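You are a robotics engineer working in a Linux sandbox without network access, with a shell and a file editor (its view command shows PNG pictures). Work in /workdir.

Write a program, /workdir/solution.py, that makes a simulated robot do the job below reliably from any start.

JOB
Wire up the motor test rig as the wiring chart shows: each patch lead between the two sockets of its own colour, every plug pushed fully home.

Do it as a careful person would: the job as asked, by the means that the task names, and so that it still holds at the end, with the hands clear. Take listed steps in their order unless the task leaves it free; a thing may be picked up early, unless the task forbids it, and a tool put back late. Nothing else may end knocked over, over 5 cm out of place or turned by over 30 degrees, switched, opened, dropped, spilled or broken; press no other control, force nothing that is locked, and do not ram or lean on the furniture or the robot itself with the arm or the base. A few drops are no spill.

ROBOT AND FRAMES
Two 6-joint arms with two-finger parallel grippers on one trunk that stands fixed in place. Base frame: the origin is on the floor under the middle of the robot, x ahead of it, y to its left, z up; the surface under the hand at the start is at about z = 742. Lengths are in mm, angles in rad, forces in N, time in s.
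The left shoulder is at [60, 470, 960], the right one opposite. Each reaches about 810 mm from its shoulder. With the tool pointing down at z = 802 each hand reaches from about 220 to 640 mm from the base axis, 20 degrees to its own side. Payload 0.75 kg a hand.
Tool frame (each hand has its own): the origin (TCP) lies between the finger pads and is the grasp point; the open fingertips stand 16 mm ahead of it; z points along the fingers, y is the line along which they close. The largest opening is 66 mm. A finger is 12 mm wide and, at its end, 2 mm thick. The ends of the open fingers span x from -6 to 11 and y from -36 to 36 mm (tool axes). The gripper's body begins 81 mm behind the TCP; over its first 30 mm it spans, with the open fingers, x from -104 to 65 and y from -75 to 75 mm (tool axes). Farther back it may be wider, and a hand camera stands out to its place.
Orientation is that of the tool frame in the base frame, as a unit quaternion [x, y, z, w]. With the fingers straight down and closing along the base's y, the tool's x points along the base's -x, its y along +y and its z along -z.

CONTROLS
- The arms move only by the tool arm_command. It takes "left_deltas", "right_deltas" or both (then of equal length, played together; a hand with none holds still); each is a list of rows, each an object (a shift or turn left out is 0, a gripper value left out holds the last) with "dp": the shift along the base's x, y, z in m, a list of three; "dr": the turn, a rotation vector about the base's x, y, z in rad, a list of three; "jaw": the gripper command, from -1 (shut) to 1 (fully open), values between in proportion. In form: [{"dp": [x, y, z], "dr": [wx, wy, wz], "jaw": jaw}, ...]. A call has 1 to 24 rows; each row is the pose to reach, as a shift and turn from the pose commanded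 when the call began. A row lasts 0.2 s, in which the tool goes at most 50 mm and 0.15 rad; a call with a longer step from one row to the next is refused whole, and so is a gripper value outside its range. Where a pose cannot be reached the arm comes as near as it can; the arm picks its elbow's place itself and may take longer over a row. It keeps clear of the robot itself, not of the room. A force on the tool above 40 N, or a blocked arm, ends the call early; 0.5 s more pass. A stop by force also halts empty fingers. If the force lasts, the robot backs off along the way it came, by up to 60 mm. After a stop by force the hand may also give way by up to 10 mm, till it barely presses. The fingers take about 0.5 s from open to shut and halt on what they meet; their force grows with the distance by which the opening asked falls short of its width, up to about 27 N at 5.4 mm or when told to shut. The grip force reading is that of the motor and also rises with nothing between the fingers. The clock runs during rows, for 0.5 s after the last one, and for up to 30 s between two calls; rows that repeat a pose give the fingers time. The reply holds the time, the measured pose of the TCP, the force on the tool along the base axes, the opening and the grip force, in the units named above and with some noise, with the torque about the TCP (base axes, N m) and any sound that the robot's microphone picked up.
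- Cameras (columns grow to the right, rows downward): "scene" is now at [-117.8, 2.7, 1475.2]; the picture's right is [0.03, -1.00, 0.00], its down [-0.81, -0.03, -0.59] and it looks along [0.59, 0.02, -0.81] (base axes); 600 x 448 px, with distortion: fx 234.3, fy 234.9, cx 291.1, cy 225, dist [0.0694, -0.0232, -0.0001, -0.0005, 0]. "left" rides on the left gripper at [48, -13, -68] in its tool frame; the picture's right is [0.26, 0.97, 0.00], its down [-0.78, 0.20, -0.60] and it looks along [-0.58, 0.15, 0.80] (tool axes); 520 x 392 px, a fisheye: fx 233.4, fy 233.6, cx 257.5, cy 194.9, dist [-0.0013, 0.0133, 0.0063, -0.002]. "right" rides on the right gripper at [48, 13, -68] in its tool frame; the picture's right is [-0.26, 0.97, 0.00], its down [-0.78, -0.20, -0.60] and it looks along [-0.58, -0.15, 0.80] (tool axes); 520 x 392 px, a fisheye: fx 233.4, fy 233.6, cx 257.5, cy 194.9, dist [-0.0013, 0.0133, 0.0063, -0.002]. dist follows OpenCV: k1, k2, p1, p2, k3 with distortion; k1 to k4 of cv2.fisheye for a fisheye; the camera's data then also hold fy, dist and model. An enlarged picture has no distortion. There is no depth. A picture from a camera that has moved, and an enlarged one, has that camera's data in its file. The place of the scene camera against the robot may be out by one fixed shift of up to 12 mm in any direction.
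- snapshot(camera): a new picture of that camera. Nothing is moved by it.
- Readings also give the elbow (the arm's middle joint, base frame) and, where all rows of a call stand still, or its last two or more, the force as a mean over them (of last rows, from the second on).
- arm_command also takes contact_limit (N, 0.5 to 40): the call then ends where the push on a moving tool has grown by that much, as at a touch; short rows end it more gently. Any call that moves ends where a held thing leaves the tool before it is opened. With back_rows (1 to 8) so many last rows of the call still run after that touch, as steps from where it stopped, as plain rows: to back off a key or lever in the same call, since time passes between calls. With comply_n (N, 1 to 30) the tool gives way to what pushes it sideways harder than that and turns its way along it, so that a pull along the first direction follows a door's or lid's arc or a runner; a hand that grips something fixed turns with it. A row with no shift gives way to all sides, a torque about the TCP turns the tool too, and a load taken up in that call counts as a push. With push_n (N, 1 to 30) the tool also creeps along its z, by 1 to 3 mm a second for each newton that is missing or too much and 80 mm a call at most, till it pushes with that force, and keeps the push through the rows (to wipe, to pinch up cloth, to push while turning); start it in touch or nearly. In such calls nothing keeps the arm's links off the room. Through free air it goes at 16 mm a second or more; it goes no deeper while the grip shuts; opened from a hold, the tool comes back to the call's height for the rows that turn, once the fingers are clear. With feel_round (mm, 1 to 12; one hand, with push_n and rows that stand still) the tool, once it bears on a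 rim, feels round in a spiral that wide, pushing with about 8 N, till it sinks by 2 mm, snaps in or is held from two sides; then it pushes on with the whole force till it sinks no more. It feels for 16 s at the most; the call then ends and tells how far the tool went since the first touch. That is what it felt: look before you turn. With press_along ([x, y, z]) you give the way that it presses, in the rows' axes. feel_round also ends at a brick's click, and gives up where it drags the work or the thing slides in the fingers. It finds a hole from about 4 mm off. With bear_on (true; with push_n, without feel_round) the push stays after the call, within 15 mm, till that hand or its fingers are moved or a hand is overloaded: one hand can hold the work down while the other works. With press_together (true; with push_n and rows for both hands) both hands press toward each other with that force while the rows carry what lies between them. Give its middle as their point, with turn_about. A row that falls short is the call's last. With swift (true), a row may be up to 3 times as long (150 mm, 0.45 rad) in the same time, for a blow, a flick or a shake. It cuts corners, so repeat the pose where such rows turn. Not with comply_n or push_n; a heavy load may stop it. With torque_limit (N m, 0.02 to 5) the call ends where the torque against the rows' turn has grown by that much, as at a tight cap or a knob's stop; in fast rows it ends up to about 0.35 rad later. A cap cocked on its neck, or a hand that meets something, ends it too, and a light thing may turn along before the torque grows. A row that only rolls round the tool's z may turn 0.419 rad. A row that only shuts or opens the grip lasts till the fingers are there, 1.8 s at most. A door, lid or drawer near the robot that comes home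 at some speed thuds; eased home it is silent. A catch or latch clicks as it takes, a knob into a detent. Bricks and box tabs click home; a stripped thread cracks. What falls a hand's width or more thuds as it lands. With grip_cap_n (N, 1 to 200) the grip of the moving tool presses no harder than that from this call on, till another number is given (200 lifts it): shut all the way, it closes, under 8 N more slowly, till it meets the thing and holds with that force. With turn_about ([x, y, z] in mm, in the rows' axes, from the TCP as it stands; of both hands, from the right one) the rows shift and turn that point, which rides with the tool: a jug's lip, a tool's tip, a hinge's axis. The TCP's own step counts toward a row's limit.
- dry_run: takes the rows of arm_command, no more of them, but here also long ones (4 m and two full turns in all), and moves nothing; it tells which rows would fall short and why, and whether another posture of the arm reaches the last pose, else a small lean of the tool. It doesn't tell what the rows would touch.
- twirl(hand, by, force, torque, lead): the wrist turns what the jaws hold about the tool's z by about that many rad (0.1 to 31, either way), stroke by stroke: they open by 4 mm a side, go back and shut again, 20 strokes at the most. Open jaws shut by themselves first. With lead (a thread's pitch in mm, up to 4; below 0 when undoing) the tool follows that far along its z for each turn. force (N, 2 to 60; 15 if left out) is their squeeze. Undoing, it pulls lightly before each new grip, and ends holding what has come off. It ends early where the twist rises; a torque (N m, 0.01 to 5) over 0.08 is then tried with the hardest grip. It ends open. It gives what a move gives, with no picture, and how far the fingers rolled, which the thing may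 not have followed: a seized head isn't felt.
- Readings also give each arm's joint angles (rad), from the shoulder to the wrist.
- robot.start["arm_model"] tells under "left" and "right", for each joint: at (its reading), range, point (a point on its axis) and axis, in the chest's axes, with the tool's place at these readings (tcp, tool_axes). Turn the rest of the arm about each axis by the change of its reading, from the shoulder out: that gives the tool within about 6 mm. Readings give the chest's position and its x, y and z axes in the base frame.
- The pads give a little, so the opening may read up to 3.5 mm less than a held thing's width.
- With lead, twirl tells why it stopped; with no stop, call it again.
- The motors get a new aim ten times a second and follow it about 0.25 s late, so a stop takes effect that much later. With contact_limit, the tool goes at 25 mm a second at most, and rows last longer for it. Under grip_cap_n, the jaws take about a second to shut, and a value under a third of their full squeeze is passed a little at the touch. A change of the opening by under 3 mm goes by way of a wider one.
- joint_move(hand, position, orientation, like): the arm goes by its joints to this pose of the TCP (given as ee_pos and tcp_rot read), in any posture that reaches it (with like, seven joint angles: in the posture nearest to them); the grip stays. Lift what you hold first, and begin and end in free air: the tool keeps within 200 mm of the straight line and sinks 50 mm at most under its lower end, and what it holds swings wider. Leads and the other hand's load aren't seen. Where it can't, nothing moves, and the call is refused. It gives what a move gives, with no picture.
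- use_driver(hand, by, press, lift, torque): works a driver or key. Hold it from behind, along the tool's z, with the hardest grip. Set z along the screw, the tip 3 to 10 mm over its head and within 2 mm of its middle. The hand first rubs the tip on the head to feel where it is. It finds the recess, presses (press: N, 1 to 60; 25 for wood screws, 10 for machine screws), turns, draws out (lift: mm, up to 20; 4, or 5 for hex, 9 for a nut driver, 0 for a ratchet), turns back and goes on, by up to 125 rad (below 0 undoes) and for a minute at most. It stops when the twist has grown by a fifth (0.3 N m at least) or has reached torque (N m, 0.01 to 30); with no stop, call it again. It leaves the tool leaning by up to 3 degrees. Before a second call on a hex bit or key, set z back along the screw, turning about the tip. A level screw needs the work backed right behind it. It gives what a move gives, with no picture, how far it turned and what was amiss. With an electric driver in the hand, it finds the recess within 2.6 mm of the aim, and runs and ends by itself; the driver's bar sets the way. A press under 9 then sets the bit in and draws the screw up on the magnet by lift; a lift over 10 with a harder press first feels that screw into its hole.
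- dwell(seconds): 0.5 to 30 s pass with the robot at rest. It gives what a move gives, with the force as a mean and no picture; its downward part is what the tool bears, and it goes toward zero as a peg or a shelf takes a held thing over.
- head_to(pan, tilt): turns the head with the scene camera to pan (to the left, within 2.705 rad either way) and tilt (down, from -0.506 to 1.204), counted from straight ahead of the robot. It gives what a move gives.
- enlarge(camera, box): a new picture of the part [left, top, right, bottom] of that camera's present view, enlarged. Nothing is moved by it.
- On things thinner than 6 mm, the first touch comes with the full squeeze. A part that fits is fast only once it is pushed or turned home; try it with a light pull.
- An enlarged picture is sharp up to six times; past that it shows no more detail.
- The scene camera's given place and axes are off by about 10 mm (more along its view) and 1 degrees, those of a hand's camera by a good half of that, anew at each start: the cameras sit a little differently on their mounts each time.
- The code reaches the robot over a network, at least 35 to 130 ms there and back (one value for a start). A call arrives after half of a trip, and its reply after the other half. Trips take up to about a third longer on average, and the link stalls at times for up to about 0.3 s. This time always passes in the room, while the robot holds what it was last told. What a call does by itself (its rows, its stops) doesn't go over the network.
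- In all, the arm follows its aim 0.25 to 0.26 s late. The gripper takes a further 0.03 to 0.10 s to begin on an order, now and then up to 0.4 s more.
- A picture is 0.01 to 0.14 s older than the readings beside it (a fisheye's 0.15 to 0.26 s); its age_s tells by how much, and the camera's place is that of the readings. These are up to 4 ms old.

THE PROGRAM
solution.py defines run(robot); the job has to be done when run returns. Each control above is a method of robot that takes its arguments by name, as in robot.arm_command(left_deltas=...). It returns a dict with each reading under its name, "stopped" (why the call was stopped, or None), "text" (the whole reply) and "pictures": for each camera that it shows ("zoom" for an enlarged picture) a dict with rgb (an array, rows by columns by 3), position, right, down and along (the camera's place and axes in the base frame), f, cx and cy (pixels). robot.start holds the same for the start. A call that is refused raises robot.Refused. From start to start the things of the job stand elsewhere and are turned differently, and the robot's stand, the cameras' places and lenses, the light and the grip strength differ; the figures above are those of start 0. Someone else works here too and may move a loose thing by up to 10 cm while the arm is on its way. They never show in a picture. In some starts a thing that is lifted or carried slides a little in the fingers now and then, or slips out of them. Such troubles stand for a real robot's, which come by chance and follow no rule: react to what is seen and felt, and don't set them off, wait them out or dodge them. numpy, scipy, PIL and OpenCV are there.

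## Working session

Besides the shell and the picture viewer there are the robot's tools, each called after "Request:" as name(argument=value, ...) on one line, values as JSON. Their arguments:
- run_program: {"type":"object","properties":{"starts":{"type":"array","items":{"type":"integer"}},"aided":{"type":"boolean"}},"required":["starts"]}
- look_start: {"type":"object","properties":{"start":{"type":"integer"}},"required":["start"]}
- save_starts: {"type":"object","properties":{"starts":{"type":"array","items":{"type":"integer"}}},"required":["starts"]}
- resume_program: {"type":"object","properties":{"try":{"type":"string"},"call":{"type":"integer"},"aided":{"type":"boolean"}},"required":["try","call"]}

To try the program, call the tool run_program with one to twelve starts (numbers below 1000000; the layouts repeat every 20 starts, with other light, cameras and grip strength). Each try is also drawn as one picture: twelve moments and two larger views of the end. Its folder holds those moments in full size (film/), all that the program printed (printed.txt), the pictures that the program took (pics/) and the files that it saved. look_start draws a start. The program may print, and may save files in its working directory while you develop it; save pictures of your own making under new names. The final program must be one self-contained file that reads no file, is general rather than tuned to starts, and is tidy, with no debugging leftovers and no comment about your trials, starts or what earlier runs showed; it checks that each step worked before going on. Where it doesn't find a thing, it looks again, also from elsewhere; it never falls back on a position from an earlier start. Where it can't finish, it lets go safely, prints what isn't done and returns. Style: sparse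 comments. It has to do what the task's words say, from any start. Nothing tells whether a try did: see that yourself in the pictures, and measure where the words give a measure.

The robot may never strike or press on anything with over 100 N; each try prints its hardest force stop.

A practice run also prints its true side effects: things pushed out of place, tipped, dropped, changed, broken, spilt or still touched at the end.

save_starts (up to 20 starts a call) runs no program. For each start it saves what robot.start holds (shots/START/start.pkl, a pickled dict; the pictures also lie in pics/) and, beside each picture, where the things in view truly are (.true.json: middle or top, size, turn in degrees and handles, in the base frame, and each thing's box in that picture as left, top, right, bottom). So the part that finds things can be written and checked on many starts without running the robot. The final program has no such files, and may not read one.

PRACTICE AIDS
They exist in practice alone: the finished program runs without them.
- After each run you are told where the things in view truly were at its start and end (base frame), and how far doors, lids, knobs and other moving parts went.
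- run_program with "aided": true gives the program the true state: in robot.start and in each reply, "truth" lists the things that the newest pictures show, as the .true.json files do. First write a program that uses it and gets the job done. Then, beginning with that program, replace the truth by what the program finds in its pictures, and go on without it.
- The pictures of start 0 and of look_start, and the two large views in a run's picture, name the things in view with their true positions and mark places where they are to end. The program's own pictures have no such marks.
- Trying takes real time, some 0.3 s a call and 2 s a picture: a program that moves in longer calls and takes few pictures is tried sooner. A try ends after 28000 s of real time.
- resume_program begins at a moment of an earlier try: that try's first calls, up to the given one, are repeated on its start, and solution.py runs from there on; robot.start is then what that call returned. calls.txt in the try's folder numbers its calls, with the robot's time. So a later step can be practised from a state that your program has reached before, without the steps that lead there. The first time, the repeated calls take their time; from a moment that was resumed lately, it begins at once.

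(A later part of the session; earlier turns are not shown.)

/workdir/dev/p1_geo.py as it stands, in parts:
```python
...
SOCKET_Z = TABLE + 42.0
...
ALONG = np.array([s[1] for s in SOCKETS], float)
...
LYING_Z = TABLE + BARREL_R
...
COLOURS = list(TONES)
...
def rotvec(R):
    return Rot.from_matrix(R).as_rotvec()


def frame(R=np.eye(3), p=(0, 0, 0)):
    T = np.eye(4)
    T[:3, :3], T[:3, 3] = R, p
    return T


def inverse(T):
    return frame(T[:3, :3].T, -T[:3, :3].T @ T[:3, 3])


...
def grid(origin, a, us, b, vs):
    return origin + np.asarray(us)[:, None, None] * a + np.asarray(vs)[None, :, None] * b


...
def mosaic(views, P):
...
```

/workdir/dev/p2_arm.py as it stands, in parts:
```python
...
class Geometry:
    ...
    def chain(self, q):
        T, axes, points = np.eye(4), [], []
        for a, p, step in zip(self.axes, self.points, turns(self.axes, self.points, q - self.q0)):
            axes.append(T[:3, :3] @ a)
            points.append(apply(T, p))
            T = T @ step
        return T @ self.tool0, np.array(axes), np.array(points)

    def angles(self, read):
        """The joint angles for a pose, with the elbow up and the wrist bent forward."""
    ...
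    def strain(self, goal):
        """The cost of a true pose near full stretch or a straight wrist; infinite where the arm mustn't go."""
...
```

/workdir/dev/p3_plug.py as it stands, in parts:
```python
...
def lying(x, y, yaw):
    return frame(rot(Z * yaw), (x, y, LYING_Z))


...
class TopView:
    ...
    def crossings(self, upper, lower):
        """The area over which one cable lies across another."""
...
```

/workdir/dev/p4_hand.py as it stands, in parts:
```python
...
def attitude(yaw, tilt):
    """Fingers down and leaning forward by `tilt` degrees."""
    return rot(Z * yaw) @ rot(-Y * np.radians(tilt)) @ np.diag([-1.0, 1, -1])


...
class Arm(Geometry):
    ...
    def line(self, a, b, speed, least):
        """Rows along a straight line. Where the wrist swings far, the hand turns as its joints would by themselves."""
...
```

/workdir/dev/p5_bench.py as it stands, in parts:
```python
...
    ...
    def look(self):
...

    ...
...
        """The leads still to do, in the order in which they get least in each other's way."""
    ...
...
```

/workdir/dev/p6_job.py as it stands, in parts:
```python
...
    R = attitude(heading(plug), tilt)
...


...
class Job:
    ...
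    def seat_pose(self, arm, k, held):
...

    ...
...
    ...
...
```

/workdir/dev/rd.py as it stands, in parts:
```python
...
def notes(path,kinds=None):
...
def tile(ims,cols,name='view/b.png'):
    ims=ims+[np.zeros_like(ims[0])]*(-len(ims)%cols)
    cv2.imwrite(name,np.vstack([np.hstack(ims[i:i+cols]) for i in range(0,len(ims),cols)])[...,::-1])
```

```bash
                                              orientation=list(Rot.from_matrix(self.read[:3, :3]).as_quat())))
            self.start_afresh()

    def grip(self, gap):
        self.update(self.robot.arm_command(**{self.hand + '_deltas': [dict(jaw=gap / 33 - 1)]}))

    def snapshot(self):
        return self.place(View(self.robot.snapshot(camera=self.hand)['pictures'][self.hand]), self.q)

    def zoom(self, points, margin=0):
        eye = self.pose @ nudge(self.mount, self.x[21:])
        return self.place(enlarge(self.robot, self.hand, self.lens, eye, points, margin), self.q)

    def fingers(self, view, length=30):
        """Each finger's corners, and whether it is the one on the far side from the camera."""
        return [(apply(view.tool, finger(self.gap, side, length)), side == self.side) for side in (1, -1)]

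    def see_tips(self, view, reach):
        rays = [find_fingertip(view, view.tool, self.gap, side, reach) for side in (1, -1)]
        if any(ray is None for ray in rays):
            return False
        self.tips = list(zip(rays, fingertips(self.gap)))
        self.learn()
        return True
E
cat > dev/p5_bench.py <<'E'
from p4_hand import *
#--


def hand_points(gap):
    """Points on the outside of the fingers and the gripper's body, in the tool frame."""
    fingers = [finger(gap, side, length)[4:] for length in np.r_[0:45:3, 45:97:8] for side in (1, -1)]
    return np.concatenate(fingers + [list(product(np.linspace(-104, 65, 7), np.linspace(-75, 75, 5), (-81, -111)))])


def sockets_of(colour):
    return [k for k, (c, _) in enumerate(SOCKETS) if c == colour]


class Bench:
    """What is known of the rig and the leads."""

    def __init__(self, robot):
        self.robot, self.lens = robot, View(robot.start['pictures']['scene'])
        self.filled = set()
        self.stands = {}  # for each plug pushed home: how far it has seemed to stand out since
        self.missed = []  # colour and place of each plug that wasn't taken up

    def scene_views(self):
        views = [enlarge(self.robot, 'scene', self.lens, self.eye, [[x, y + d, z] for x, z in ((230, TABLE), (580, 820)) for d in (-200, 200)])
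                 for y in self.middle + np.array([330, 0, -330])]
        for v in views:
            v.T = self.eye
        return views

    def survey(self):
        for pan, tilt in ((0, 0.92), (0.2, 0.8), (-0.2, 0.8), (0, 1.05)):
            self.robot.head_to(pan=pan, tilt=tilt)
            self.eye, self.middle = View(self.robot.snapshot(camera='scene')['pictures']['scene']).told, 0
            rig = find_rig(self.scene_views())
            if rig:
                self.S, self.eye = rig
                self.face, self.middle = self.S[0, 0], self.S[:, 1].mean()
                log('rig', self.S[0])  #dbg
                return True
        return False

    def empty(self, colour):
        return [k for k in sockets_of(colour) if k not in self.filled]

    def anchors(self, colour):
        """Where this lead's cable leaves its seated plugs."""
        return [self.S[k] + (TAIL_END - BARREL_END) * X for k in sockets_of(colour) if k in self.filled]

    def look(self):
        self.top = TopView(self.scene_views(), (200, self.middle - 520), (640, self.middle + 520))
        for k in range(len(SOCKETS)):
            self.check_socket(k)
        self.loose = {colour: self.find_plugs(colour, self.top) for colour in COLOURS}
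        log('stands', ' '.join('%d:%.1f' % (k, s[-1]) for k, s in self.stands.items() if s), 'proud', self.proud())  #dbg
        note('look', views=self.top.views, loose=self.loose, S=self.S, home=set(self.filled), stands=self.stands)  #dbg

    def check_socket(self, k):
        socket, view = self.S[k], self.top.best_view(self.S[k])
        disc = socket + [(DISC_R + 1) * rot(X * a)[:, 1] for a in np.arange(0, 6.3, 0.4)]
        fit = min((fit_plug(view, SOCKETS[k][0], frame(p=socket - (BARREL_END + out) * X), [3, 0.5, 0.05, 0.002, 0.02], self.top.mat,
                            [(disc, False)], (2, 1.2, 0.8)) for out in (0, 4, 8)), key=lambda f: f.misfit)
        if fit.share > 0.55:
            if k not in self.filled: log('FOUND IN', k, fit.share)  #dbg
            self.filled.add(k)
            self.stands.get(k, []).append(socket[0] - BARREL_END - fit.pose[0, 3])
        elif fit.share < 0.3 and k in self.filled and find_socket(view, socket, 2) is not None:
            log('CAME OUT', k, fit.share)  #dbg
            self.filled.remove(k)
            self.stands.pop(k, None)

    def proud(self):
        """The filled sockets whose plugs may not be fully home."""
        def out(stands):
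            return stands and (stands[-1] > 2 or stands[-1] - np.median(stands[:3]) > 0.8)
        return [k for k in sorted(self.filled) if k not in self.stands or out(self.stands[k])]

    def misses(self, colour, plug):
        return sum(c == colour and np.linalg.norm(place - plug[:3, 3]) < 12 for c, place in self.missed)

    def find_plugs(self, colour, top):
        wanted, found = len(self.empty(colour)), []
        free = (top.P[..., 0] < self.face - 4) | (np.abs(top.P[..., 1] - self.middle) > 335)
        for score, pose in top.plugs(colour, free) if wanted else []:
            fit = fit_plug(top.best_view(pose[:3, 3]), colour, pose, [3, 2, 0.3, 0.02, 0.15], top.mat)
            if score + fit.share > 1.3:
                found.append((score + fit.share - 0.15 * self.misses(colour, fit.pose), fit.pose))
        found.sort(key=lambda f: -f[0])
        if len(found) < wanted or wanted and found[wanted - 1][0] < 1.7: log('look', colour, wanted, np.array([f[0] for f in found]))  #dbg
        return [pose for _, pose in found[:wanted]]

    def clear(self, tool, gap, margin, own=None):
        """Whether the hand keeps off the rig, what stands on it and the seated plugs."""
        P = apply(tool, hand_points(gap))
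        height = np.interp(P[:, 0] - self.face, [-margin - 0.01, -margin, 25, 55, 100, 110], [-99, 76, 95, 135, 140, 400])
        hit = (np.abs(P[:, 1] - self.middle) < 330) & (P[:, 2] < TABLE + height)
        for k in self.filled - {own}:
            d = P - self.S[k]
            hit |= (d[:, 0] > -43) & (np.hypot(d[:, 1], np.maximum(d[:, 2], 0)) < BARREL_R + 1.5) & (d[:, 2] > -12)
        return not hit.any()

    def clutter(self, colour, plug):
        """How much of each other colour lies where the fingers would close on a plug."""
        return {c: 8 * share for c, share in self.top.covered(plug, np.arange(-8, 11, 2), np.arange(-11, 12)).items() if c != colour}

    def crowding(self, colour, plug):
        """How unfit a place is for leaving a plug."""
        shares = self.top.covered(plug, np.arange(-36, 37, 3), np.arange(-20, 21, 2))
        return 12 * (sum(shares.values()) - shares[colour]) + max(plug[0, 3] - self.face + 120, 0) / 40

    def drape(self, colour):
        """Points along which a lead will lie once both its plugs are in."""
        a, b = self.S[sockets_of(colour), :2]
        turn = (a + b) / 2 - [40 + np.sqrt(CABLE ** 2 - (a[1] - b[1]) ** 2) / 2, 0]
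        return np.concatenate([np.linspace(end - [65, 0], turn, 20) for end in (a, b)])

    def order(self, late):
        """The leads still to do, in the order in which they get least in each other's way."""
        todo = [c for c in COLOURS if self.empty(c)]
        before = np.zeros((len(todo), len(todo)))
        for i, a in enumerate(todo):
            crowds, drape = [self.clutter(a, plug) for plug in self.loose[a]], self.drape(a)
            for j, b in enumerate(todo):
                if a != b:
                    covers = sum(np.exp(-((drape - p[:2, 3]) ** 2).sum(1).min() / 22 ** 2) for p in self.loose[b])
                    before[i, j] = (covers + sum(2 * crowd[b] for crowd in crowds) + min(self.top.crossings(b, a) / 8, 1.5)
                                    + 4 * (a in late) + 2 * (len(self.empty(a)) > len(self.empty(b))) + 0.01 * (j < i))
        best = {(): (0, [])}
        for size in range(1, len(todo) + 1):
            for group in combinations(range(len(todo)), size):
                rests = [(i, tuple(j for j in group if j != i)) for i in group]
                best[group] = min((before[i, list(rest)].sum() + best[rest][0], [i] + best[rest][1]) for i, rest in rests)
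        return [todo[i] for i in best[tuple(range(len(todo)))][1]]

    def cables(self, colour):
        """Follows a lead from each plug in sight. Yields points, pointing to a loose end, with their distance from it."""
        ends = [(apply(p, TAIL_END * X), heading(p), True) for p in self.loose[colour]]
        for tail in self.anchors(colour):
            ray = tail - self.eye[:3, 3]
            ends.append((tail + ray * (LYING_Z - tail[2]) / ray[2], 0, False))
        if not ends:
            core = cv2.blur(self.top.member[colour], (3, 3)) * (self.top.P[..., 0] < self.face - 10)
            start = self.top.P.reshape(-1, 3)[core.argmax()]
            ends = [(start, yaw, False) for yaw in np.arange(0, 6.3, 0.8)]
        for tail, yaw, loose in ends:
            for n, pose in enumerate(self.top.follow(colour, tail[:2], yaw + np.pi), 1):
                if loose and 3 < n < 35:
                    yield pose @ frame(rot(Z * np.pi)), 4 * n, True
                if n > (35 if self.anchors(colour) or loose else 5) and len(self.loose[colour]) < len(self.empty(colour)):
                    yield pose, CABLE - 4 * n, False
E
git mv 2>/dev/null; rm dev/p5_job.py
cat > dev/p6_job.py <<'E'
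from p5_bench import *
#--

OPEN, LET_GO = 21.0, 17.0
CARRY_Z = TABLE + 83
PIN = PIN_END - BARREL_END
TILTS = {30: 0, 22: 0.3, 38: 0.4, 15: 0.6, 45: 1, 8: 1.2}  # leans of the hand, with their costs
SEARCH = [(0.3, 0.3), (0.3, 0.3), (1.1, 0.9), (-0.9, 0.9), (0.2, -1), (0.2, 1.8), (1.6, -0.5), (-1.4, -0.5), (0, 0)]
Way = namedtuple('Way', 'cost arm tilt plug k')


def box_round(pose, low, high):
    return apply(pose, list(product(*zip(low, high))))


def grasp_pose(plug, tilt):
    """The tool's pose with the fingertips on both sides of a plug's barrel, as low as its underside."""
    R = attitude(heading(plug), tilt)
    return frame(R, plug[:3, 3] - 4.2 * rot(Z * heading(plug))[:, 0] - BARREL_R * Z - R @ [6, 0, 16])


def backed(tool, distance):
    return tool @ frame(p=-distance * Z)


def raised(tool, height):
    return shifted(tool, max(height - tool[2, 3], 0) * Z)


def holds_plug(arm):
    return 8.5 < arm.gap < 11.5


class Job:
    def __init__(self, robot):
        self.arms = [Arm(robot, 'left'), Arm(robot, 'right')]
        self.bench = Bench(robot)
        self.fails, self.pushes = Counter(), Counter()

    def park(self):
        for arm in self.arms:
            rest = frame(attitude(0, 30), (330, 480 * arm.side, 950))
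            for _ in range(3):
                if np.linalg.norm(difference(arm.pose, rest)[:3]) < 40:
                    break
                arm.move(*[raised(arm.pose, 860)] * int(arm.pose[2, 3] < 850), rest, gap=OPEN, rest=0)
                arm.unwind()

    def see_sockets(self, arm, view, reach):
        S, hidden = self.bench.S, [corners for corners, _ in arm.fingers(view, 48)]
        found = {k: find_socket(view, S[k], reach, hidden) for k in range(len(S)) if unit(S[k] - view.T[:3, 3])[0] > 0.55}
        return {k: p for k, p in found.items() if p is not None}

    def calibrate(self, arm):
        """Learns where the hand's camera sits, then how the arm's readings depart from the sockets that it sees."""
        side, S, face = arm.side, self.bench.S, self.bench.face
        for y in (260, 200, 140, 80, 320):
            arm.move(frame(attitude(0, 6), (340, y * side, 880)), gap=OPEN)
            view = arm.zoom(apply(arm.pose, fingertips(OPEN)), 55)
            note('tips', view=view, hand=arm.hand, gap=arm.gap)  #dbg
            if arm.see_tips(view, 14) and arm.see_tips(arm.place(view, arm.q), 2):
                break
        log(arm.hand, 'mount', arm.x[21:24], y)  #dbg
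        end = S[0 if side > 0 else -1, 1] * side
        stations = [(-100, min(end - 50, 250), 870, -0.2, 45), (-130, 50, 860, 0.3, 45), (-70, 20, 840, -0.3, 38),
                    (-60, end / 2, 840, -0.35, 35), (-60, end - 30, 840, 0.3, 30)]
        views = []
        for x, y, z, yaw, most in stations:
            poses = [frame(attitude(yaw * side, tilt), (face + x, y * side, z)) for tilt in range(most, 5, -4)]
            arm.move(poses[np.argmin([arm.strain(pose) + 0.3 * i for i, pose in enumerate(poses)])], gap=66, rest=3)
            view = arm.snapshot()
            found = match_row([view], face, view.T[1, 3], 260, 4, 4) if len(arm.postures) < 2 else self.see_sockets(arm, view, 8)
            log(arm.hand, 'station', len(found), np.mean([found[k] - S[k] for k in found], 0) if found else '', arm.q)  #dbg
            note('station', view=view, hand=arm.hand)  #dbg
            arm.saw(view, found.values(), S[list(found)])
            arm.learn()
            views.append(view)
        arm.postures, arm.sights = [], []
        for view in views:
            found = self.see_sockets(arm, arm.place(view, view.q), 3)
            arm.saw(view, found.values(), S[list(found)])
        arm.learn()
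        e = np.linalg.norm(arm.fit.fun[:-27].reshape(-1, 3), axis=1); x = arm.x  #dbg
        log(arm.hand, len(e), 'res %.1f %.1f' % (np.median(e), e.max()), 'b', x[:3], 'dq', np.degrees(x[3:9]), 'fl', np.degrees(x[10:14]), 'm', x[21:24], np.degrees(x[24:]))  #dbg
        self.park()
        return bool(arm.tips) and len(arm.postures) > 2

    def reach_cost(self, arm, plug, tilt):
        tool = grasp_pose(plug, tilt)
        cost = TILTS[tilt] + max(arm.strain(tool), arm.strain(backed(tool, 50)))
        return cost if cost < np.inf and self.bench.clear(tool, OPEN, 6) else np.inf

    def takes(self, plug):
        """The arms and leans that reach something lying at this pose, with their costs."""
        options = [(self.reach_cost(arm, plug, tilt), arm, tilt) for arm in self.arms for tilt in TILTS]
        return sorted((o for o in options if o[0] < np.inf), key=lambda o: o[0])

    def seat_cost(self, arm, k, tool):
        cost = max(arm.strain(tool), arm.strain(shifted(tool, -48 * X)))
        return cost if cost < np.inf and self.bench.clear(tool, LET_GO, 1.5, k) else np.inf

    def seat_pose(self, arm, k, held):
        """The cheapest turn of a held plug about its pin that lets the arm seat it, as (cost, the plug's pose)."""
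        seats = {roll: frame(rot(-X * np.radians(roll) * arm.side), self.bench.S[k] - BARREL_END * X) for roll in (0, 8, -8, 15, -15, 22)}
        return min(((abs(roll) / 16 + self.seat_cost(arm, k, seat @ inverse(held)), seat) for roll, seat in seats.items()), key=lambda o: o[0])

    def ways(self, colour, plug, k):
        """Ways to take a plug to a socket, the cheapest first. Those that need a stop on the table cost 10 more."""
        return sorted((Way(cost + min(self.seat_pose(arm, k, inverse(grasp_pose(plug, tilt)) @ plug)[0], 10), arm, tilt, plug, k)
                       for cost, arm, tilt in self.takes(plug)), key=lambda w: w.cost)

    def best_way(self, colour):
        bench, options = self.bench, []
        for plug, k in product(bench.loose[colour], bench.empty(colour)):
            socket, misses = bench.S[k], bench.misses(colour, plug)
            cost = 2 * sum(bench.clutter(colour, plug).values()) + 1.5 * misses + np.linalg.norm(socket - plug[:3, 3]) / 400
            for other in (p[:3, 3] for p in bench.loose[colour] if p is not plug):
                # Better not to pass over the lead's other plug, to twist the lead or to drag that plug along.
                cost += 0.7 * ((socket[1] - plug[1, 3]) * (other[1] - plug[1, 3]) > 0)
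                cost += 0.5 * ((k == sockets_of(colour)[0]) != (plug[1, 3] > other[1]))
                cost += max(np.linalg.norm(socket - other) - 0.8 * CABLE, 0) / 60
            options += [w._replace(cost=w.cost + cost + misses % 2 * (w.tilt > 20)) for w in self.ways(colour, plug, k)]
        return min(options, key=lambda w: w.cost, default=None)

    def locate(self, arm, view, colour, plug):
        """Finds a plug in a hand picture; it may lie raised on other leads."""
        fits, ray = [], self.bench.eye[:3, 3] - plug[:3, 3]
        for height in (0, 8, 16, 26):
            fits.append(fit_plug(view, colour, shifted(plug, ray * height / ray[2]), [4, 4, 2, 0.15 if height else 0.04, 0.08],
                                 arm.mat, arm.fingers(view), (5, 3, 1.5, 0.8)))
            if fits[-1].share > 0.8:
                break
        pose, share, _ = min(fits, key=lambda f: f.misfit)
        ray, height = view.T[:3, 3] - pose[:3, 3], pose[2, 3] - LYING_Z
        log('hover', colour, 'share %.2f' % share, 'h %.1f' % height, 'shift', pose[:3, 3] - plug[:3, 3], np.degrees(rotvec(pose[:3, :3] @ plug[:3, :3].T)), 'q', arm.q)  #dbg
        note('hover', view=view, hand=arm.hand, colour=colour, plug=plug, seen=pose, gap=arm.gap)  #dbg
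        if share < 0.5:
            return None
        return lying(*(pose[:3, 3] - ray * height / ray[2])[:2], heading(pose)) if height < 4.5 else pose

    def aim_fingers(self, view, colour, plug, mat):
        """Where along a plug, and how wide on either side of it, the fingers have the most room."""
        along, across = np.arange(-17, 14), np.arange(-15, 15.1, 0.5)
        uv = view.project(apply(plug, grid(-3 * Z, X, along, Y, across)))
        own = depth_in(uv, view.project(np.concatenate(plug_bodies(plug)))) > -0.008 * view.f[0]
        things = sum(m * ~own if c == colour else m for c, m in memberships(view.at(uv)[0], mat).items())
        options = []
        for shift, left, right in product((0, -3, 3, -6), (5, 3, 1.5), (5, 3, 1.5)):
            patch = things[np.abs(along - shift + 1) < 9][:, (across < BARREL_R + left + 2) & (across > -BARREL_R - right - 2)]
            options.append((patch.sum() / 2 + abs(shift) + 6 / left + 6 / right, shift, left, right))
        log('  room', np.array(min(options)))  #dbg
        return min(options)[1:]

    def hover(self, arm, grasp):
        above = backed(grasp, 50)
        return arm.move(raised(above, 850), above, gap=OPEN, rest=2)

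    def descend(self, arm, grasp, gap, tolerance):
        arm.move(backed(grasp, 15), gap=gap)
        arm.settle(backed(grasp, 15), [2.5, tolerance, 4])
        return arm.move(backed(grasp, 3), shifted(grasp, -2.5 * Z), speed=0.3, touch=True)

    def let_go(self, arm, gap):
        arm.grip(gap)
        arm.move(backed(arm.pose, 45), rest=0)

    def pick(self, arm, colour, plug, tilt):
        """Takes hold of a loose plug. Returns its pose in the tool frame, or None."""
        if not self.hover(arm, grasp_pose(plug, tilt)):
            return None
        view = arm.zoom(np.r_[box_round(plug, (-50, -25, 0), (35, 25, 15)), apply(arm.pose, fingertips(OPEN))], 15)
        arm.mat = mat_colour(view.rgb)
        plug = self.locate(arm, view, colour, plug)
        if plug is None:
            return None
        shift, left, right = self.aim_fingers(view, colour, plug, arm.mat)
        gap, grasp = 2 * BARREL_R + left + right, grasp_pose(plug @ frame(p=(shift, (left - right) / 2, 0)), tilt)
        if self.bench.clear(grasp, gap, 2) and self.descend(arm, grasp, gap, 0.6 + 0.3 * min(left, right)):
            log('down miss', arm.pose[:3, 3] - grasp[:3, 3], 'tip z %.1f' % (apply(arm.pose, [6, 0, 16])[2] - TABLE), arm.force)  #dbg
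            held = inverse(raised(grasp, arm.pose[2, 3])) @ plug
            held[1, 3] = 0
            arm.grip(0)
            log('shut', arm.gap, arm.pose[:3, 3] - grasp[:3, 3], arm.force)  #dbg
            if holds_plug(arm):
                return held
        self.let_go(arm, gap)
        return None

    def carry(self, arm, goal):
        """Draws the held plug out from under the seated leads and takes it over them to the goal."""
        start, back = arm.pose, arm.pose[0, 3] - self.bench.face + 85
        way = [shifted(start, 3 * Z - back * X)] if back > 3 and start[2, 3] < SOCKET_Z - 10 else []
        way += [raised((way or [start])[0], CARRY_Z), raised(goal, CARRY_Z), goal]
        return arm.move(*way, rest=2) and holds_plug(arm)

    def in_hand(self, arm, view, colour, held):
        """Measures how the plug lies in the fingers."""
        fits = []
        for x, z, pitch in ((0, 0, 0), (5, 0, 0), (-5, 0, 0), (0, 0, 0.2), (0, 0, -0.2), (0, -4, 0), (0, 4, 0), (0, 0, 0.4), (0, 0, -0.4)):
            guess = view.tool @ held @ frame(rot(Y * pitch), (x, 0, z))
            fits.append(fit_plug(view, colour, guess, [2.5, 0.3, 1.5, 0.08, 0.008], arm.mat, arm.fingers(view)))
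            if fits[-1].share > 0.85:
                break
        pose, share, _ = min(fits, key=lambda f: f.misfit)
        seen = inverse(view.tool) @ pose
        log('held share %.2f' % share, (inverse(held) @ seen)[:3, 3], np.degrees(rotvec((inverse(held) @ seen)[:3, :3])), 'q', arm.q)  #dbg
        note('held', view=view, hand=arm.hand, colour=colour, held=held, seen=pose, gap=arm.gap, mat=arm.mat)  #dbg
        return seen if share > 0.5 else held

    def press(self, arm, home, tip, depth, force, rest=3):
        """Aims the pin at a depth while pushing along it. Returns the depth that it has got to."""
        load = force * np.r_[X, np.cross(home[:3, :3] @ tip, X)]
        arm.move(shifted(home, (depth - PIN) * X), load=load, touch=True, rest=rest)
        log('  press', force, '%.1f' % depth, PIN * X + apply(arm.pose, tip) - apply(home, tip), np.degrees(difference(arm.pose, home)[3:]), arm.force, 'SNAP' * arm.snapped)  #dbg
        return PIN + (apply(arm.pose, tip) - apply(home, tip))[0]

    def push_home(self, arm, home, tip, depth):
        for force in (14, 20, 26):
            if not arm.snapped and holds_plug(arm):
                depth = self.press(arm, home, tip, min(depth + 3, PIN), force)
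        self.press(arm, home, tip, min(depth, PIN), 0, 1)
        return arm.snapped

    def plug_in(self, arm, k, held):
        """Carries the held plug to its socket and pushes it home."""
        bench, colour, socket = self.bench, SOCKETS[k][0], self.bench.S[k]
        for attempt, (dy, dz) in enumerate(SEARCH):
            cost, seat = self.seat_pose(arm, k, held)
            if cost == np.inf:
                log('no seat')  #dbg
                return False
            # Stand back and a little aside, so that the camera sees both the plug and the socket.
            look = shifted(seat, -48 * X) @ inverse(held) @ frame(p=0.9 * (arm.mount[1, 3] + arm.x[22]) * Y)
            if not (arm.move(look, rest=2) and holds_plug(arm) if attempt else self.carry(arm, look)):
                log('lost', arm.gap)  #dbg
                return False
            view = arm.zoom(np.r_[box_round(arm.pose @ held, (-34, -7, -7), (30, 7, 7)), box_round(frame(p=socket), (0, -14, -14), (0, 14, 14))], 8)
            before, held = held, self.in_hand(arm, view, colour, held)
            found = find_socket(view, bench.S[k], 6, [corners for corners, _ in arm.fingers(view, 48)] + plug_bodies(view.tool @ held))
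            log('socket', None if found is None else found - bench.S[k], np.array(DBG['sock']))  #dbg
            note('socket', found=found, socket=bench.S[k])  #dbg
            if found is not None:
                socket = found
                arm.saw(view, [found], [bench.S[k]])
            home, tip = shifted(seat, socket - bench.S[k] + [0, dy * arm.side, dz]) @ inverse(held), apply(held, PIN_END * X)
            if np.linalg.norm(difference(held, before)[3:]) > 0.15 or self.seat_cost(arm, k, seat @ inverse(held)) == np.inf:
                continue

            def at(depth):
                return shifted(home, (depth - PIN) * X)
            arm.snapped = False
            arm.move(at(-26), at(-12), speed=0.25)
            trace = [apply(arm.pose, tip) - socket]  #dbg
            arm.move(at(-4.5), speed=0.2)
            trace.append(apply(arm.pose, tip) - socket)  #dbg
            arm.move(at(-1.5), at(3), speed=0.3, touch=True)
            trace.append(apply(arm.pose, tip) - socket)  #dbg
            depth = self.press(arm, home, tip, 4, 5, 2)
            trace.append(apply(arm.pose, tip) - socket)  #dbg
            log('entry', *trace, arm.force)  #dbg
            note('entry', trace=trace, tool=arm.pose, held=held, socket=socket, q=arm.q, k=k, force=arm.force, off=(dy * arm.side, dz), hand=arm.hand)  #dbg
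            if depth > 5.5:
                if self.push_home(arm, home, tip, depth) or not holds_plug(arm):
                    break
                self.press(arm, home, tip, -3, -12, 1)
            arm.move(at(-14), speed=0.5, touch=True, rest=0)
        if arm.snapped:
            self.let_go(arm, LET_GO)
            bench.filled.add(k)
            bench.stands[k] = []
        arm.learn()
        return arm.snapped

    def put_down(self, arm, k, tilt):
        """Lays the held plug in a free place from which it can be taken to its socket."""
        bench, colour = self.bench, SOCKETS[k][0]
        spots = [lying(x, y, yaw) for x, y, yaw in product((330, 365, 400), bench.middle + np.arange(-360, 361, 20), (0, 0.7, -0.7))]
        spots = [s for s in spots if all(np.linalg.norm(apply(s, TAIL_END * X) - a) < 0.8 * CABLE for a in bench.anchors(colour))]
        spots.sort(key=lambda s: bench.crowding(colour, s) + abs(s[1, 3] - bench.S[k, 1]) / 200 + abs(heading(s)))
        spots = [s for s in spots if self.reach_cost(arm, s, tilt) < np.inf]
        spot = next((s for s in spots[:40] if self.ways(colour, s, k)[0].cost < 10), spots[0] if spots else None)
        log('put down', None if spot is None else (spot[:2, 3], heading(spot)))  #dbg
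        if spot is not None:
            self.carry(arm, shifted(grasp_pose(spot, tilt), 15 * Z))
        if holds_plug(arm):
            arm.move(shifted(arm.pose, (TABLE + 1 - apply(arm.pose, [6, 0, 16])[2]) * Z), speed=0.4, touch=True)
        self.let_go(arm, OPEN)

    def fetch(self, way):
        arm, colour = way.arm, SOCKETS[way.k][0]
        log('== way', colour, 'cost %.1f' % way.cost, way.plug[:2, 3], '%.0f' % np.degrees(heading(way.plug)), 'to', way.k, self.bench.S[way.k, 1].round(), arm.hand, way.tilt)  #dbg
        arm.snapped = False
        held = self.pick(arm, colour, way.plug, way.tilt)
        if held is None:
            self.bench.missed.append((colour, way.plug[:3, 3]))
            return False
        if self.plug_in(arm, way.k, held):
            return True
        if holds_plug(arm):
            self.put_down(arm, way.k, way.tilt)
        else:
            self.let_go(arm, OPEN)
        return False

    def plan_tug(self, colour):
        """A clear piece of cable near a loose end, and where to draw it so that the plug comes to lie free."""
        bench, grips = self.bench, []
        for pose, length, seen in bench.cables(colour):
            on = bench.top.covered(pose, np.arange(-8, 9, 2), np.arange(-1, 2))[colour]
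            beside = sum(bench.top.covered(pose, np.arange(-10, 11, 2), np.r_[-10:-3, 4:11]).values())
            if on > 0.5:
                grips.append((12 * beside + abs(length - 32) / 40 + seen + 2 * bench.misses(colour, pose), pose, length))
        goal_y = bench.S[bench.empty(colour), 1].mean()
        for _, pose, length in sorted(grips, key=lambda g: g[0]):
            options = []
            for facing in (pose, pose @ frame(rot(Z * np.pi))):
                for cost, arm, tilt in self.takes(facing)[:3]:
                    for far, angle in product((130, 100, 70), np.arange(0, 2 * np.pi, np.pi / 8)):
                        way = rot(Z * angle)[:, 0]
                        end = pose[:3, 3] - far * way
                        rest = lying(*(end + (length - TAIL_END) * way)[:2], angle)
                        slack = all(np.linalg.norm(end - a) < CABLE - length - 50 for a in bench.anchors(colour))
                        if slack and end[0] > 260 and abs(end[1] - bench.middle) < 370:
                            options.append((cost + bench.crowding(colour, rest) + 1.5 * (1 - way @ pose[:3, 0]) + 0.7 * (1 - way[0])
                                            + abs(rest[1, 3] - goal_y) / 300 - far / 100, arm, tilt, facing, -far * way))
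            for _, arm, tilt, facing, pull in sorted(options, key=lambda o: o[0]):
                if self.reach_cost(arm, shifted(facing, pull), tilt) < np.inf:
                    return arm, grasp_pose(facing, tilt), pull, pose[:3, 3]
        return None

    def tug(self, colour):
        """Draws a plug that can't be taken out into the open by its cable."""
        plan = self.plan_tug(colour)
        if plan is None:
            log('no tug', colour)  #dbg
            return False
        arm, grasp, pull, place = plan
        log('== tug', colour, place, pull, arm.hand)  #dbg
        self.bench.missed.append((colour, place))
        if self.hover(arm, grasp):
            if self.descend(arm, grasp, 16, 2):
                arm.grip(0)
                log('tug grip', arm.gap, 'tip z %.1f' % (apply(arm.pose, [6, 0, 16])[2] - TABLE))  #dbg
                if 0.8 < arm.gap < 4.5:
                    arm.move(shifted(grasp, 4 * Z), shifted(grasp, pull + 4 * Z), speed=0.5)
                    log('tugged', arm.gap, arm.pose[:3, 3] - grasp[:3, 3], arm.force)  #dbg
            self.let_go(arm, 16)
        return True

    def push_again(self, k):
        """Takes hold of a plug in its socket and pushes it home."""
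        bench = self.bench
        self.pushes[k] += 1
        out = (bench.stands.get(k) or [3])[-1]
        plug = frame(p=bench.S[k] - (BARREL_END + out) * X)
        options = [(cost + dear, arm, seat, held) for tilt, dear in TILTS.items() for held in [inverse(grasp_pose(plug, tilt)) @ plug]
                   for arm in self.arms for cost, seat in [self.seat_pose(arm, k, held)]]
        cost, arm, seat, held = min(options, key=lambda o: o[0])
        log('== again', k, out, cost, arm.hand)  #dbg
        home = seat @ inverse(held)
        grasp = shifted(home, -out * X)
        if cost == np.inf or not self.hover(arm, grasp):
            return
        if self.descend(arm, shifted(grasp, 2.5 * Z), LET_GO, 1):
            arm.grip(0)
            log('shut', arm.gap, arm.pose[:3, 3] - grasp[:3, 3], arm.force)  #dbg
            if holds_plug(arm):
                arm.snapped = False
                self.push_home(arm, home, apply(held, PIN_END * X), PIN - out)
                bench.stands[k] = []
        self.let_go(arm, LET_GO)

    def search(self, colour):
        """Looks for a lead's loose plugs with a hand camera, where its cable was last seen."""
        bench = self.bench
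        ends = [(length, pose[:3, 3]) for pose, length, seen in bench.cables(colour) if not seen]
        x, y, _ = min(ends, key=lambda e: e[0])[1] if ends else bench.S[sockets_of(colour)].mean(0) - 120 * X
        arm = self.arms[int(y < 0)]
        pose = frame(attitude(0, 0), (np.clip(x - 40, 260, bench.face - 110), np.clip(y, bench.middle - 400, bench.middle + 400), 900))
        if arm.strain(pose) < np.inf and arm.move(pose, gap=66, rest=2):
            found = bench.find_plugs(colour, TopView([arm.snapshot()], (x - 120, y - 120), (x + 120, y + 120)))
            log('search', colour, x, y, [p[:2, 3] for p in found])  #dbg
            bench.loose[colour] = found or bench.loose[colour]
        self.park()

    def step(self):
        """Does the next thing that is needed. Returns False when there is none, or none that can be done."""
        bench = self.bench
        order = bench.order([c for c in COLOURS if self.fails[c] >= 4])
        log('order', order)  #dbg
        for colour in (c for c in order if self.fails[c] < 12):
            if not bench.loose[colour]:
                self.search(colour)
            way = self.best_way(colour)
            self.fails[colour] += 1
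            if (way is None or self.fails[colour] % 3 == 0) and self.tug(colour):
                return True
            if way is not None:
                if self.fetch(way):
                    self.fails[colour] = 0
                return True
        for k in bench.proud():
            if self.pushes[k] < 3:
                self.push_again(k)
                return True
        return any(self.fails[c] < 12 for c in order)

    def work(self):
        """Returns what is left undone."""
        self.park()
        if not self.bench.survey():
            return ['everything: the rig was not found']
        self.arms = [arm for arm in self.arms if self.calibrate(arm) or self.calibrate(arm)]
        self.bench.look()
        for _ in range(70):
            if not self.step():
                break
            self.park()
            self.bench.look()
        return ([f'the {c} lead is not plugged in' for c in COLOURS if self.bench.empty(c)]
                + [f'a {SOCKETS[k][0]} plug may not be fully home' for k in self.bench.proud()])


def run(robot):
    DBG['file'], DBG['log'] = open('notes.pkl', 'wb'), open('log.txt', 'w')  #dbg
    job = Job(robot)
    try:
        undone = job.work()
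    except robot.Refused as refusal:
        undone = [f'the rest of the wiring: {refusal}']
        job.park()
    print('Not done: ' + '; '.join(undone) if undone else 'All nine leads are plugged in.')
E
sed -i 's/from p5_job import/from p6_job import/' dev/rd.py
python3 - <<'E'
p='/workdir/dev/p2_arm.py'
s=open(p).read()
s=s.replace('''        self.postures.append((*self.posture(view.q), view.read))
''','''        if len(known):
            self.postures.append((*self.posture(view.q), view.read))
''')
open(p,'w').write(s)
E
python3 build.py
```

```text
1329 lines
```

```bash
cd /workdir && wc dev/p[0-9]_*.py && cat > dev/fake.py <<'E'
import sys,time; sys.path.insert(0,'dev')
from rd import *
class R:
    start=pickle.load(open('shots/0/start.pkl','rb'))
def job_at(d,views=None):
    j=Job(R()); b=j.bench
    b.S=d['S']; b.face,b.middle=b.S[0,0],b.S[:,1].mean(); b.eye=d['views'][0].T
    b.filled=set(d['home']); b.stands={k:[] for k in b.filled}
    b.scene_views=lambda: d['views']
    return j
E
cat > dev/t4.py <<'E'
import sys; sys.path.insert(0,'dev')
from fake import *
j=Job(R())
rng=np.random.default_rng(0)
for arm in j.arms:
    E=[]
    for _ in range(200):
        q=rng.uniform([-1,-.5,.6,-2.3,.2,-2.8],[1,1,2.4,2.3,2,2.8])
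        T=arm.chain(q)[0]; E.append(arm.angles(T)-q)
    print(arm.hand,np.abs(E).max(0)*1000, np.abs(arm.angles(arm.read)-arm.q).max())
for face,y0 in ((491,157),(536,366),(553,305),(523,179),(548,210),(533,374)):
    S=np.array([face,y0,SOCKET_Z])-np.outer(ALONG,Y)
    for arm in j.arms:
        side=arm.side; end=S[0 if side>0 else -1,1]*side
        stations = [(-100, min(end - 50, 250), 870, -0.2, 45), (-130, 50, 860, 0.3, 45), (-70, 20, 840, -0.3, 38),
                    (-60, end / 2, 840, -0.35, 35), (-60, end - 30, 840, 0.3, 30)]
        o=[]
        for x, y, z, yaw, most in stations:
            poses = [frame(attitude(yaw * side, tilt), (face + x, y * side, z)) for tilt in range(most, 5, -4)]
            c=[arm.strain(pose) + 0.3 * i for i, pose in enumerate(poses)]; i=np.argmin(c); o.append('%d:%.1f'%(most-4*i,arm.strain(poses[i])))
        print(face,y0,arm.hand,o)
    b=j.bench; b.S=S; b.face,b.middle=face,S[:,1].mean(); b.filled=set(range(18))
    t0=time.time()
    for k in range(18):
        plug=lying(400,0,0)
        o=[]
        for arm in j.arms:
            for tilt in TILTS:
                c,seat=j.seat_pose(arm,k,inverse(grasp_pose(plug,tilt))@plug)
                if c<9: o.append('%s%d/%d:%.1f'%(arm.hand[0],tilt,np.round(np.degrees(rotvec(seat[:3,:3])[0])*-arm.side),c))
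        if k in (0,17) or abs(S[k,1])<40: print('  ',k,S[k,1],' '.join(o))
    print(time.time()-t0)
E
python3 dev/t4.py
```

```text
  289  1736 11589 dev/p1_geo.py
  146   893  7040 dev/p2_arm.py
  182  1283  9054 dev/p3_plug.py
  140   780  6926 dev/p4_hand.py
  150  1077  8255 dev/p5_bench.py
  432  2941 23767 dev/p6_job.py
 1339  8710 66631 total
left [191.12   0.39   0.94 178.76  38.49  31.46] 0.0019012813247212268
right [3144.1   136.04    0.56 3877.91  346.91  851.69] 0.001048210806923966
491 157 left ['45:0.0', '45:0.0', '38:0.0', '35:0.0', '30:0.0']
491 157 right ['45:0.2', '45:0.0', '38:0.0', '23:0.0', '30:0.4']
   0 157.0 l30/0:0.0 l22/0:0.0 l38/0:0.0 l15/0:0.0 l45/0:0.0 l8/0:0.0
   4 12.0 l30/0:0.3 l22/8:0.6 l38/0:0.0 l15/8:1.1 l45/0:0.0 r30/8:0.7 r22/15:1.0 r38/0:0.5 r15/8:1.7 r45/0:0.2
   17 -443.0 r30/-15:1.4 r22/-15:1.2 r38/22:1.4 r15/0:0.4 r8/0:0.0
1.0486700534820557
536 366 left ['45:0.6', '45:0.0', '38:0.0', '27:0.0', '30:0.0']
536 366 right ['45:0.1', '45:0.0', '38:0.0', '35:0.1', '30:0.0']
   0 366.0 l30/-15:0.9 l22/-8:0.6 l38/-8:1.1 l15/0:0.0 l45/-8:0.6 l8/0:0.0
   10 1.0 l30/15:1.1 l22/22:1.5 l38/8:0.8 l45/8:0.5 r30/15:1.2 r22/15:1.7 r38/8:0.9 r45/8:0.6
   11 -29.0 l30/15:1.9 l38/8:1.6 l45/8:1.3 r30/8:0.5 r22/15:1.0 r38/0:0.2 r15/8:1.7 r45/0:0.0
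   17 -234.0 r30/0:0.2 r22/0:0.0 r38/0:0.3 r15/0:0.0 r45/0:0.0 r8/0:0.0
1.008802890777588
553 305 left ['45:0.7', '45:0.0', '38:0.0', '31:0.0', '30:0.0']
553 305 right ['45:0.7', '45:0.0', '38:0.0', '31:0.0', '30:0.0']
   0 305.0 l30/-8:0.5 l22/0:0.2 l38/-8:0.7 l15/0:0.0 l45/0:0.4 l8/0:0.0
   8 15.0 l30/15:1.2 l22/15:1.7 l38/8:0.8 l45/8:0.5 r30/15:1.9 r38/8:1.6 r45/8:1.3
   9 -15.0 l30/15:1.9 l38/8:1.6 l45/8:1.3 r30/15:1.2 r22/22:1.6 r38/8:0.8 r45/8:0.5
   17 -295.0 r30/-8:0.5 r22/0:0.1 r38/-8:0.6 r15/0:0.0 r45/0:0.4 r8/0:0.0
0.9819145202636719
523 179 left ['45:0.0', '45:0.0', '38:0.0', '35:0.0', '30:0.0']
523 179 right ['45:0.5', '45:0.0', '38:0.0', '27:0.2', '30:0.2']
   0 179.0 l30/0:0.0 l22/0:0.0 l38/0:0.0 l15/0:0.0 l45/0:0.0 l8/0:0.0
   4 34.0 l30/0:0.3 l22/8:0.7 l38/0:0.0 l15/8:1.3 l45/0:0.0 r30/22:1.6 r22/22:2.1 r38/22:1.4 r45/15:1.2
   5 -21.0 l30/22:1.4 l22/22:1.8 l38/15:1.0 l45/8:0.9 r30/8:0.5 r22/15:0.9 r38/0:0.1 r15/8:1.6 r45/0:0.0
   17 -421.0 r30/-15:1.3 r22/-15:0.9 r38/-8:1.4 r15/0:0.1 r8/0:0.0
1.0066397190093994
548 210 left ['45:0.0', '45:0.0', '38:0.0', '35:0.0', '30:0.0']
548 210 right ['45:0.7', '45:0.0', '38:0.0', '27:0.0', '30:0.0']
   0 210.0 l30/0:0.0 l22/0:0.0 l38/0:0.1 l15/0:0.0 l45/0:0.0 l8/0:0.0
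   5 10.0 l30/15:1.2 l22/22:1.6 l38/8:0.8 l45/8:0.5 r30/15:1.7 r22/15:2.2 r38/8:1.3 r45/8:1.0
   6 -20.0 l30/15:1.9 l38/8:1.6 l45/8:1.3 r30/15:0.9 r22/15:1.5 r38/8:0.5 r45/0:0.3
   17 -390.0 r30/-15:1.0 r22/-8:0.7 r38/-8:1.3 r15/0:0.0 r8/0:0.0
0.9807946681976318
533 374 left ['45:0.6', '45:0.0', '38:0.0', '27:0.0', '30:0.0']
533 374 right ['45:0.0', '45:0.0', '38:0.0', '35:0.1', '30:0.0']
   0 374.0 l30/-15:0.9 l22/-8:0.6 l38/-8:1.1 l15/0:0.0 l45/-8:0.6 l8/0:0.0
   10 9.0 l30/15:0.9 l22/22:1.4 l38/8:0.5 l45/0:0.3 r30/15:1.3 r22/15:1.8 r38/8:1.0 r45/8:0.7
   11 -21.0 l30/15:1.6 l22/15:2.1 l38/8:1.3 l45/8:1.1 r30/8:0.7 r22/15:1.1 r38/0:0.3 r15/8:1.8 r45/0:0.0
   17 -226.0 r30/0:0.1 r22/0:0.0 r38/0:0.2 r15/0:0.0 r45/0:0.0 r8/0:0.0
0.9958131313323975
```

```bash
cd /workdir && cat > dev/t5.py <<'E'
import sys; sys.path.insert(0,'dev')
from fake import *
L=list(notes(sys.argv[1],('look',)))
ims=[]
for i in map(int,sys.argv[2:]):
    k,t,d=L[i]; j=job_at(d); b=j.bench
    t0=time.time(); b.look(); t1=time.time(); o=b.order([]); t2=time.time()
    print(i,'order',o,'look %.1f order %.1f'%(t1-t0,t2-t1), 'filled diff',b.filled^set(d['home']))
    print('  cross',[(a,c,int(n)) for a in COLOURS for c in COLOURS if a!=c for n in [b.top.crossings(a,c)] if n>0])
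    sc=0.75; org=np.array([560,b.middle+450,LYING_Z])
    P=grid(org,-X,np.arange(0,330,sc),-Y,np.arange(0,900,sc))
    im=np.clip(255*(mosaic(d['views'],P)[0]/255)**0.8,0,255).astype(np.uint8).copy()
    px=lambda p: (int((org[1]-p[1])/sc),int((org[0]-p[0])/sc))
    for c in o:
        t0=time.time(); w=j.best_way(c); t1=time.time(); g=j.plan_tug(c); t2=time.time()
        print('  ',c,None if w is None else ('%.1f'%w.cost,w.arm.hand,w.tilt,w.plug[:2,3],w.k),'%.1fs'%(t1-t0),'tug',None if g is None else (g[0].hand,g[3],g[2]),'%.1fs'%(t2-t1))
        for pose,l,seen in b.cables(c): cv2.circle(im,px(pose[:3,3]),1,(255,0,255) if seen else (0,255,255),-1)
        if g: cv2.arrowedLine(im,px(g[3]),px(g[3]+g[2]),(255,255,255),1,cv2.LINE_AA,0,0.05)
        if w: cv2.line(im,px(w.plug[:3,3]),px(b.S[w.k]+[30,0,0]),(0,0,0),1,cv2.LINE_AA)
    ims.append(im)
tile(ims,1)
E
python3 dev/t5.py runs/009_start1 0 8 -1 2>&1 | grep -v stands
```

```text
0 order ['blue', 'purple', 'brown', 'red', 'orange', 'yellow', 'green', 'white', 'black'] look 0.9 order 1.0 filled diff set()
  cross [('red', 'brown', 1), ('red', 'black', 47), ('red', 'white', 40), ('green', 'white', 59), ('yellow', 'white', 24), ('orange', 'yellow', 13), ('orange', 'brown', 13), ('orange', 'black', 48), ('orange', 'white', 61), ('blue', 'black', 93), ('blue', 'white', 59), ('purple', 'black', 140), ('purple', 'white', 82), ('brown', 'red', 10), ('brown', 'orange', 39), ('brown', 'black', 243), ('brown', 'white', 307)]
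   blue ('0.9', 'right', 38, array([ 389.53, -288.94]), 10) 0.1s tug ('right', array([ 332.03, -286.36,  747.6 ]), array([-70.,  -0.,  -0.])) 0.1s
   purple ('2.3', 'right', 30, array([ 372.25, -368.22]), 13) 0.1s tug ('right', array([ 315.32, -359.62,  747.6 ]), array([-49.5,  49.5,  -0. ])) 0.1s
   brown None 0.0s tug ('right', array([ 414.21, -505.1 ,  747.6 ]), array([-70.71,  70.71,  -0.  ])) 0.0s
   red ('1.5', 'right', 30, array([416.92,  -2.25]), 5) 0.3s tug ('left', array([359.67,  -8.54, 747.6 ]), array([-92.39,  38.27,  -0.  ])) 0.1s
   orange ('3.4', 'right', 30, array([ 387.62, -210.33]), 12) 0.2s tug ('right', array([ 328.31, -249.96,  747.6 ]), array([-64.67,  26.79,  -0.  ])) 0.1s
   yellow ('1.7', 'right', 30, array([ 379.15, -125.83]), 7) 0.2s tug ('right', array([ 317.83, -162.29,  747.6 ]), array([-49.5,  49.5,  -0. ])) 0.1s
   green ('0.9', 'left', 30, array([350.62, 120.58]), 2) 0.1s tug ('left', array([293.41, 126.9 , 747.6 ]), array([-26.79,  64.67,  -0.  ])) 0.1s
   white ('0.4', 'right', 30, array([405.64, -84.52]), 9) 0.2s tug ('right', array([345.93, -45.67, 747.6 ]), array([-70.,  -0.,  -0.])) 0.1s
   black ('0.8', 'left', 30, array([434.49, 230.87]), 1) 0.2s tug ('left', array([380.02, 212.17, 747.6 ]), array([-92.39, -38.27,  -0.  ])) 0.1s
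   0.0 look blue 2 [1.86 1.53]
8 order ['green', 'red', 'white', 'purple', 'orange', 'yellow', 'blue'] look 0.9 order 0.4 filled diff set()
  cross [('red', 'black', 42), ('red', 'white', 42), ('green', 'white', 57), ('yellow', 'white', 22), ('orange', 'green', 1), ('orange', 'yellow', 16), ('orange', 'brown', 17), ('orange', 'black', 50), ('orange', 'white', 60), ('blue', 'brown', 2), ('blue', 'black', 98), ('blue', 'white', 59), ('purple', 'blue', 4), ('purple', 'black', 142), ('purple', 'white', 82), ('brown', 'red', 6), ('brown', 'green', 3), ('brown', 'yellow', 1), ('brown', 'orange', 38), ('brown', 'blue', 12), ('brown', 'black', 160), ('brown', 'white', 251)]
   green ('2.8', 'right', 45, array([393.07, 164.1 ]), 8) 0.0s tug ('left', array([353.74, 122.02, 747.6 ]), array([-91.92, -91.92,  -0.  ])) 0.1s
   red ('1.6', 'left', 30, array([412.53,  39.67]), 0) 0.3s tug ('left', array([359.69,  -8.5 , 747.6 ]), array([-92.39, -38.27,  -0.  ])) 0.1s
   white None 0.0s tug ('right', array([408. , -49.9, 747.6]), array([-120.1 ,  -49.75,   -0.  ])) 0.1s
   purple ('3.5', 'right', 8, array([ 402.28, -459.63]), 17) 0.1s tug ('right', array([ 334.32, -382.22,  747.6 ]), array([  -0., -130.,   -0.])) 0.0s
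   orange ('3.5', 'right', 30, array([ 387.67, -210.35]), 12) 0.2s tug ('right', array([ 328.35, -249.9 ,  747.6 ]), array([-64.67,  26.79,  -0.  ])) 0.1s
   yellow ('1.7', 'right', 30, array([ 379.18, -125.86]), 7) 0.2s tug ('right', array([ 321.87, -120.15,  747.6 ]), array([-49.75, 120.1 ,  -0.  ])) 0.1s
   blue ('1.1', 'right', 38, array([ 389.51, -288.91]), 10) 0.1s tug ('right', array([ 332. , -286.5,  747.6]), array([-70.,  -0.,  -0.])) 0.1s
   0.0 look blue 2 [1.77]
   0.0 look purple 1 [1.53]
-1 order ['green', 'purple', 'white', 'blue'] look 0.8 order 0.1 filled diff set()
  cross [('red', 'green', 11), ('red', 'orange', 3), ('red', 'blue', 4), ('red', 'purple', 24), ('red', 'brown', 3), ('red', 'black', 59), ('red', 'white', 54), ('green', 'red', 7), ('green', 'white', 57), ('yellow', 'red', 6), ('yellow', 'brown', 26), ('yellow', 'white', 25), ('orange', 'red', 1), ('orange', 'yellow', 21), ('orange', 'blue', 18), ('orange', 'purple', 31), ('orange', 'brown', 76), ('orange', 'black', 17), ('orange', 'white', 63), ('blue', 'brown', 11), ('blue', 'black', 104), ('blue', 'white', 59), ('purple', 'orange', 1), ('purple', 'brown', 4), ('purple', 'black', 65), ('purple', 'white', 81), ('brown', 'red', 26), ('brown', 'green', 6), ('brown', 'yellow', 1), ('brown', 'orange', 84), ('brown', 'blue', 37), ('brown', 'purple', 10), ('brown', 'black', 130), ('brown', 'white', 266)]
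   green ('11.0', 'left', 30, array([398.74, 232.31]), 8) 0.0s tug ('left', array([369.66, 182.6 , 747.6 ]), array([-91.92, -91.92,  -0.  ])) 0.1s
   purple ('4.8', 'right', 8, array([ 393.77, -304.64]), 13) 0.0s tug ('right', array([ 352.4 , -344.69,  747.6 ]), array([  -0., -130.,   -0.])) 0.1s
   white None 0.0s tug ('right', array([403.21, -42.64, 747.6 ]), array([-91.92, -91.92,  -0.  ])) 0.1s
   blue ('1.0', 'right', 38, array([ 437.29, -289.68]), 10) 0.1s tug ('right', array([ 339.75, -329.99,  747.6 ]), array([-49.75, 120.1 ,  -0.  ])) 0.0s
```

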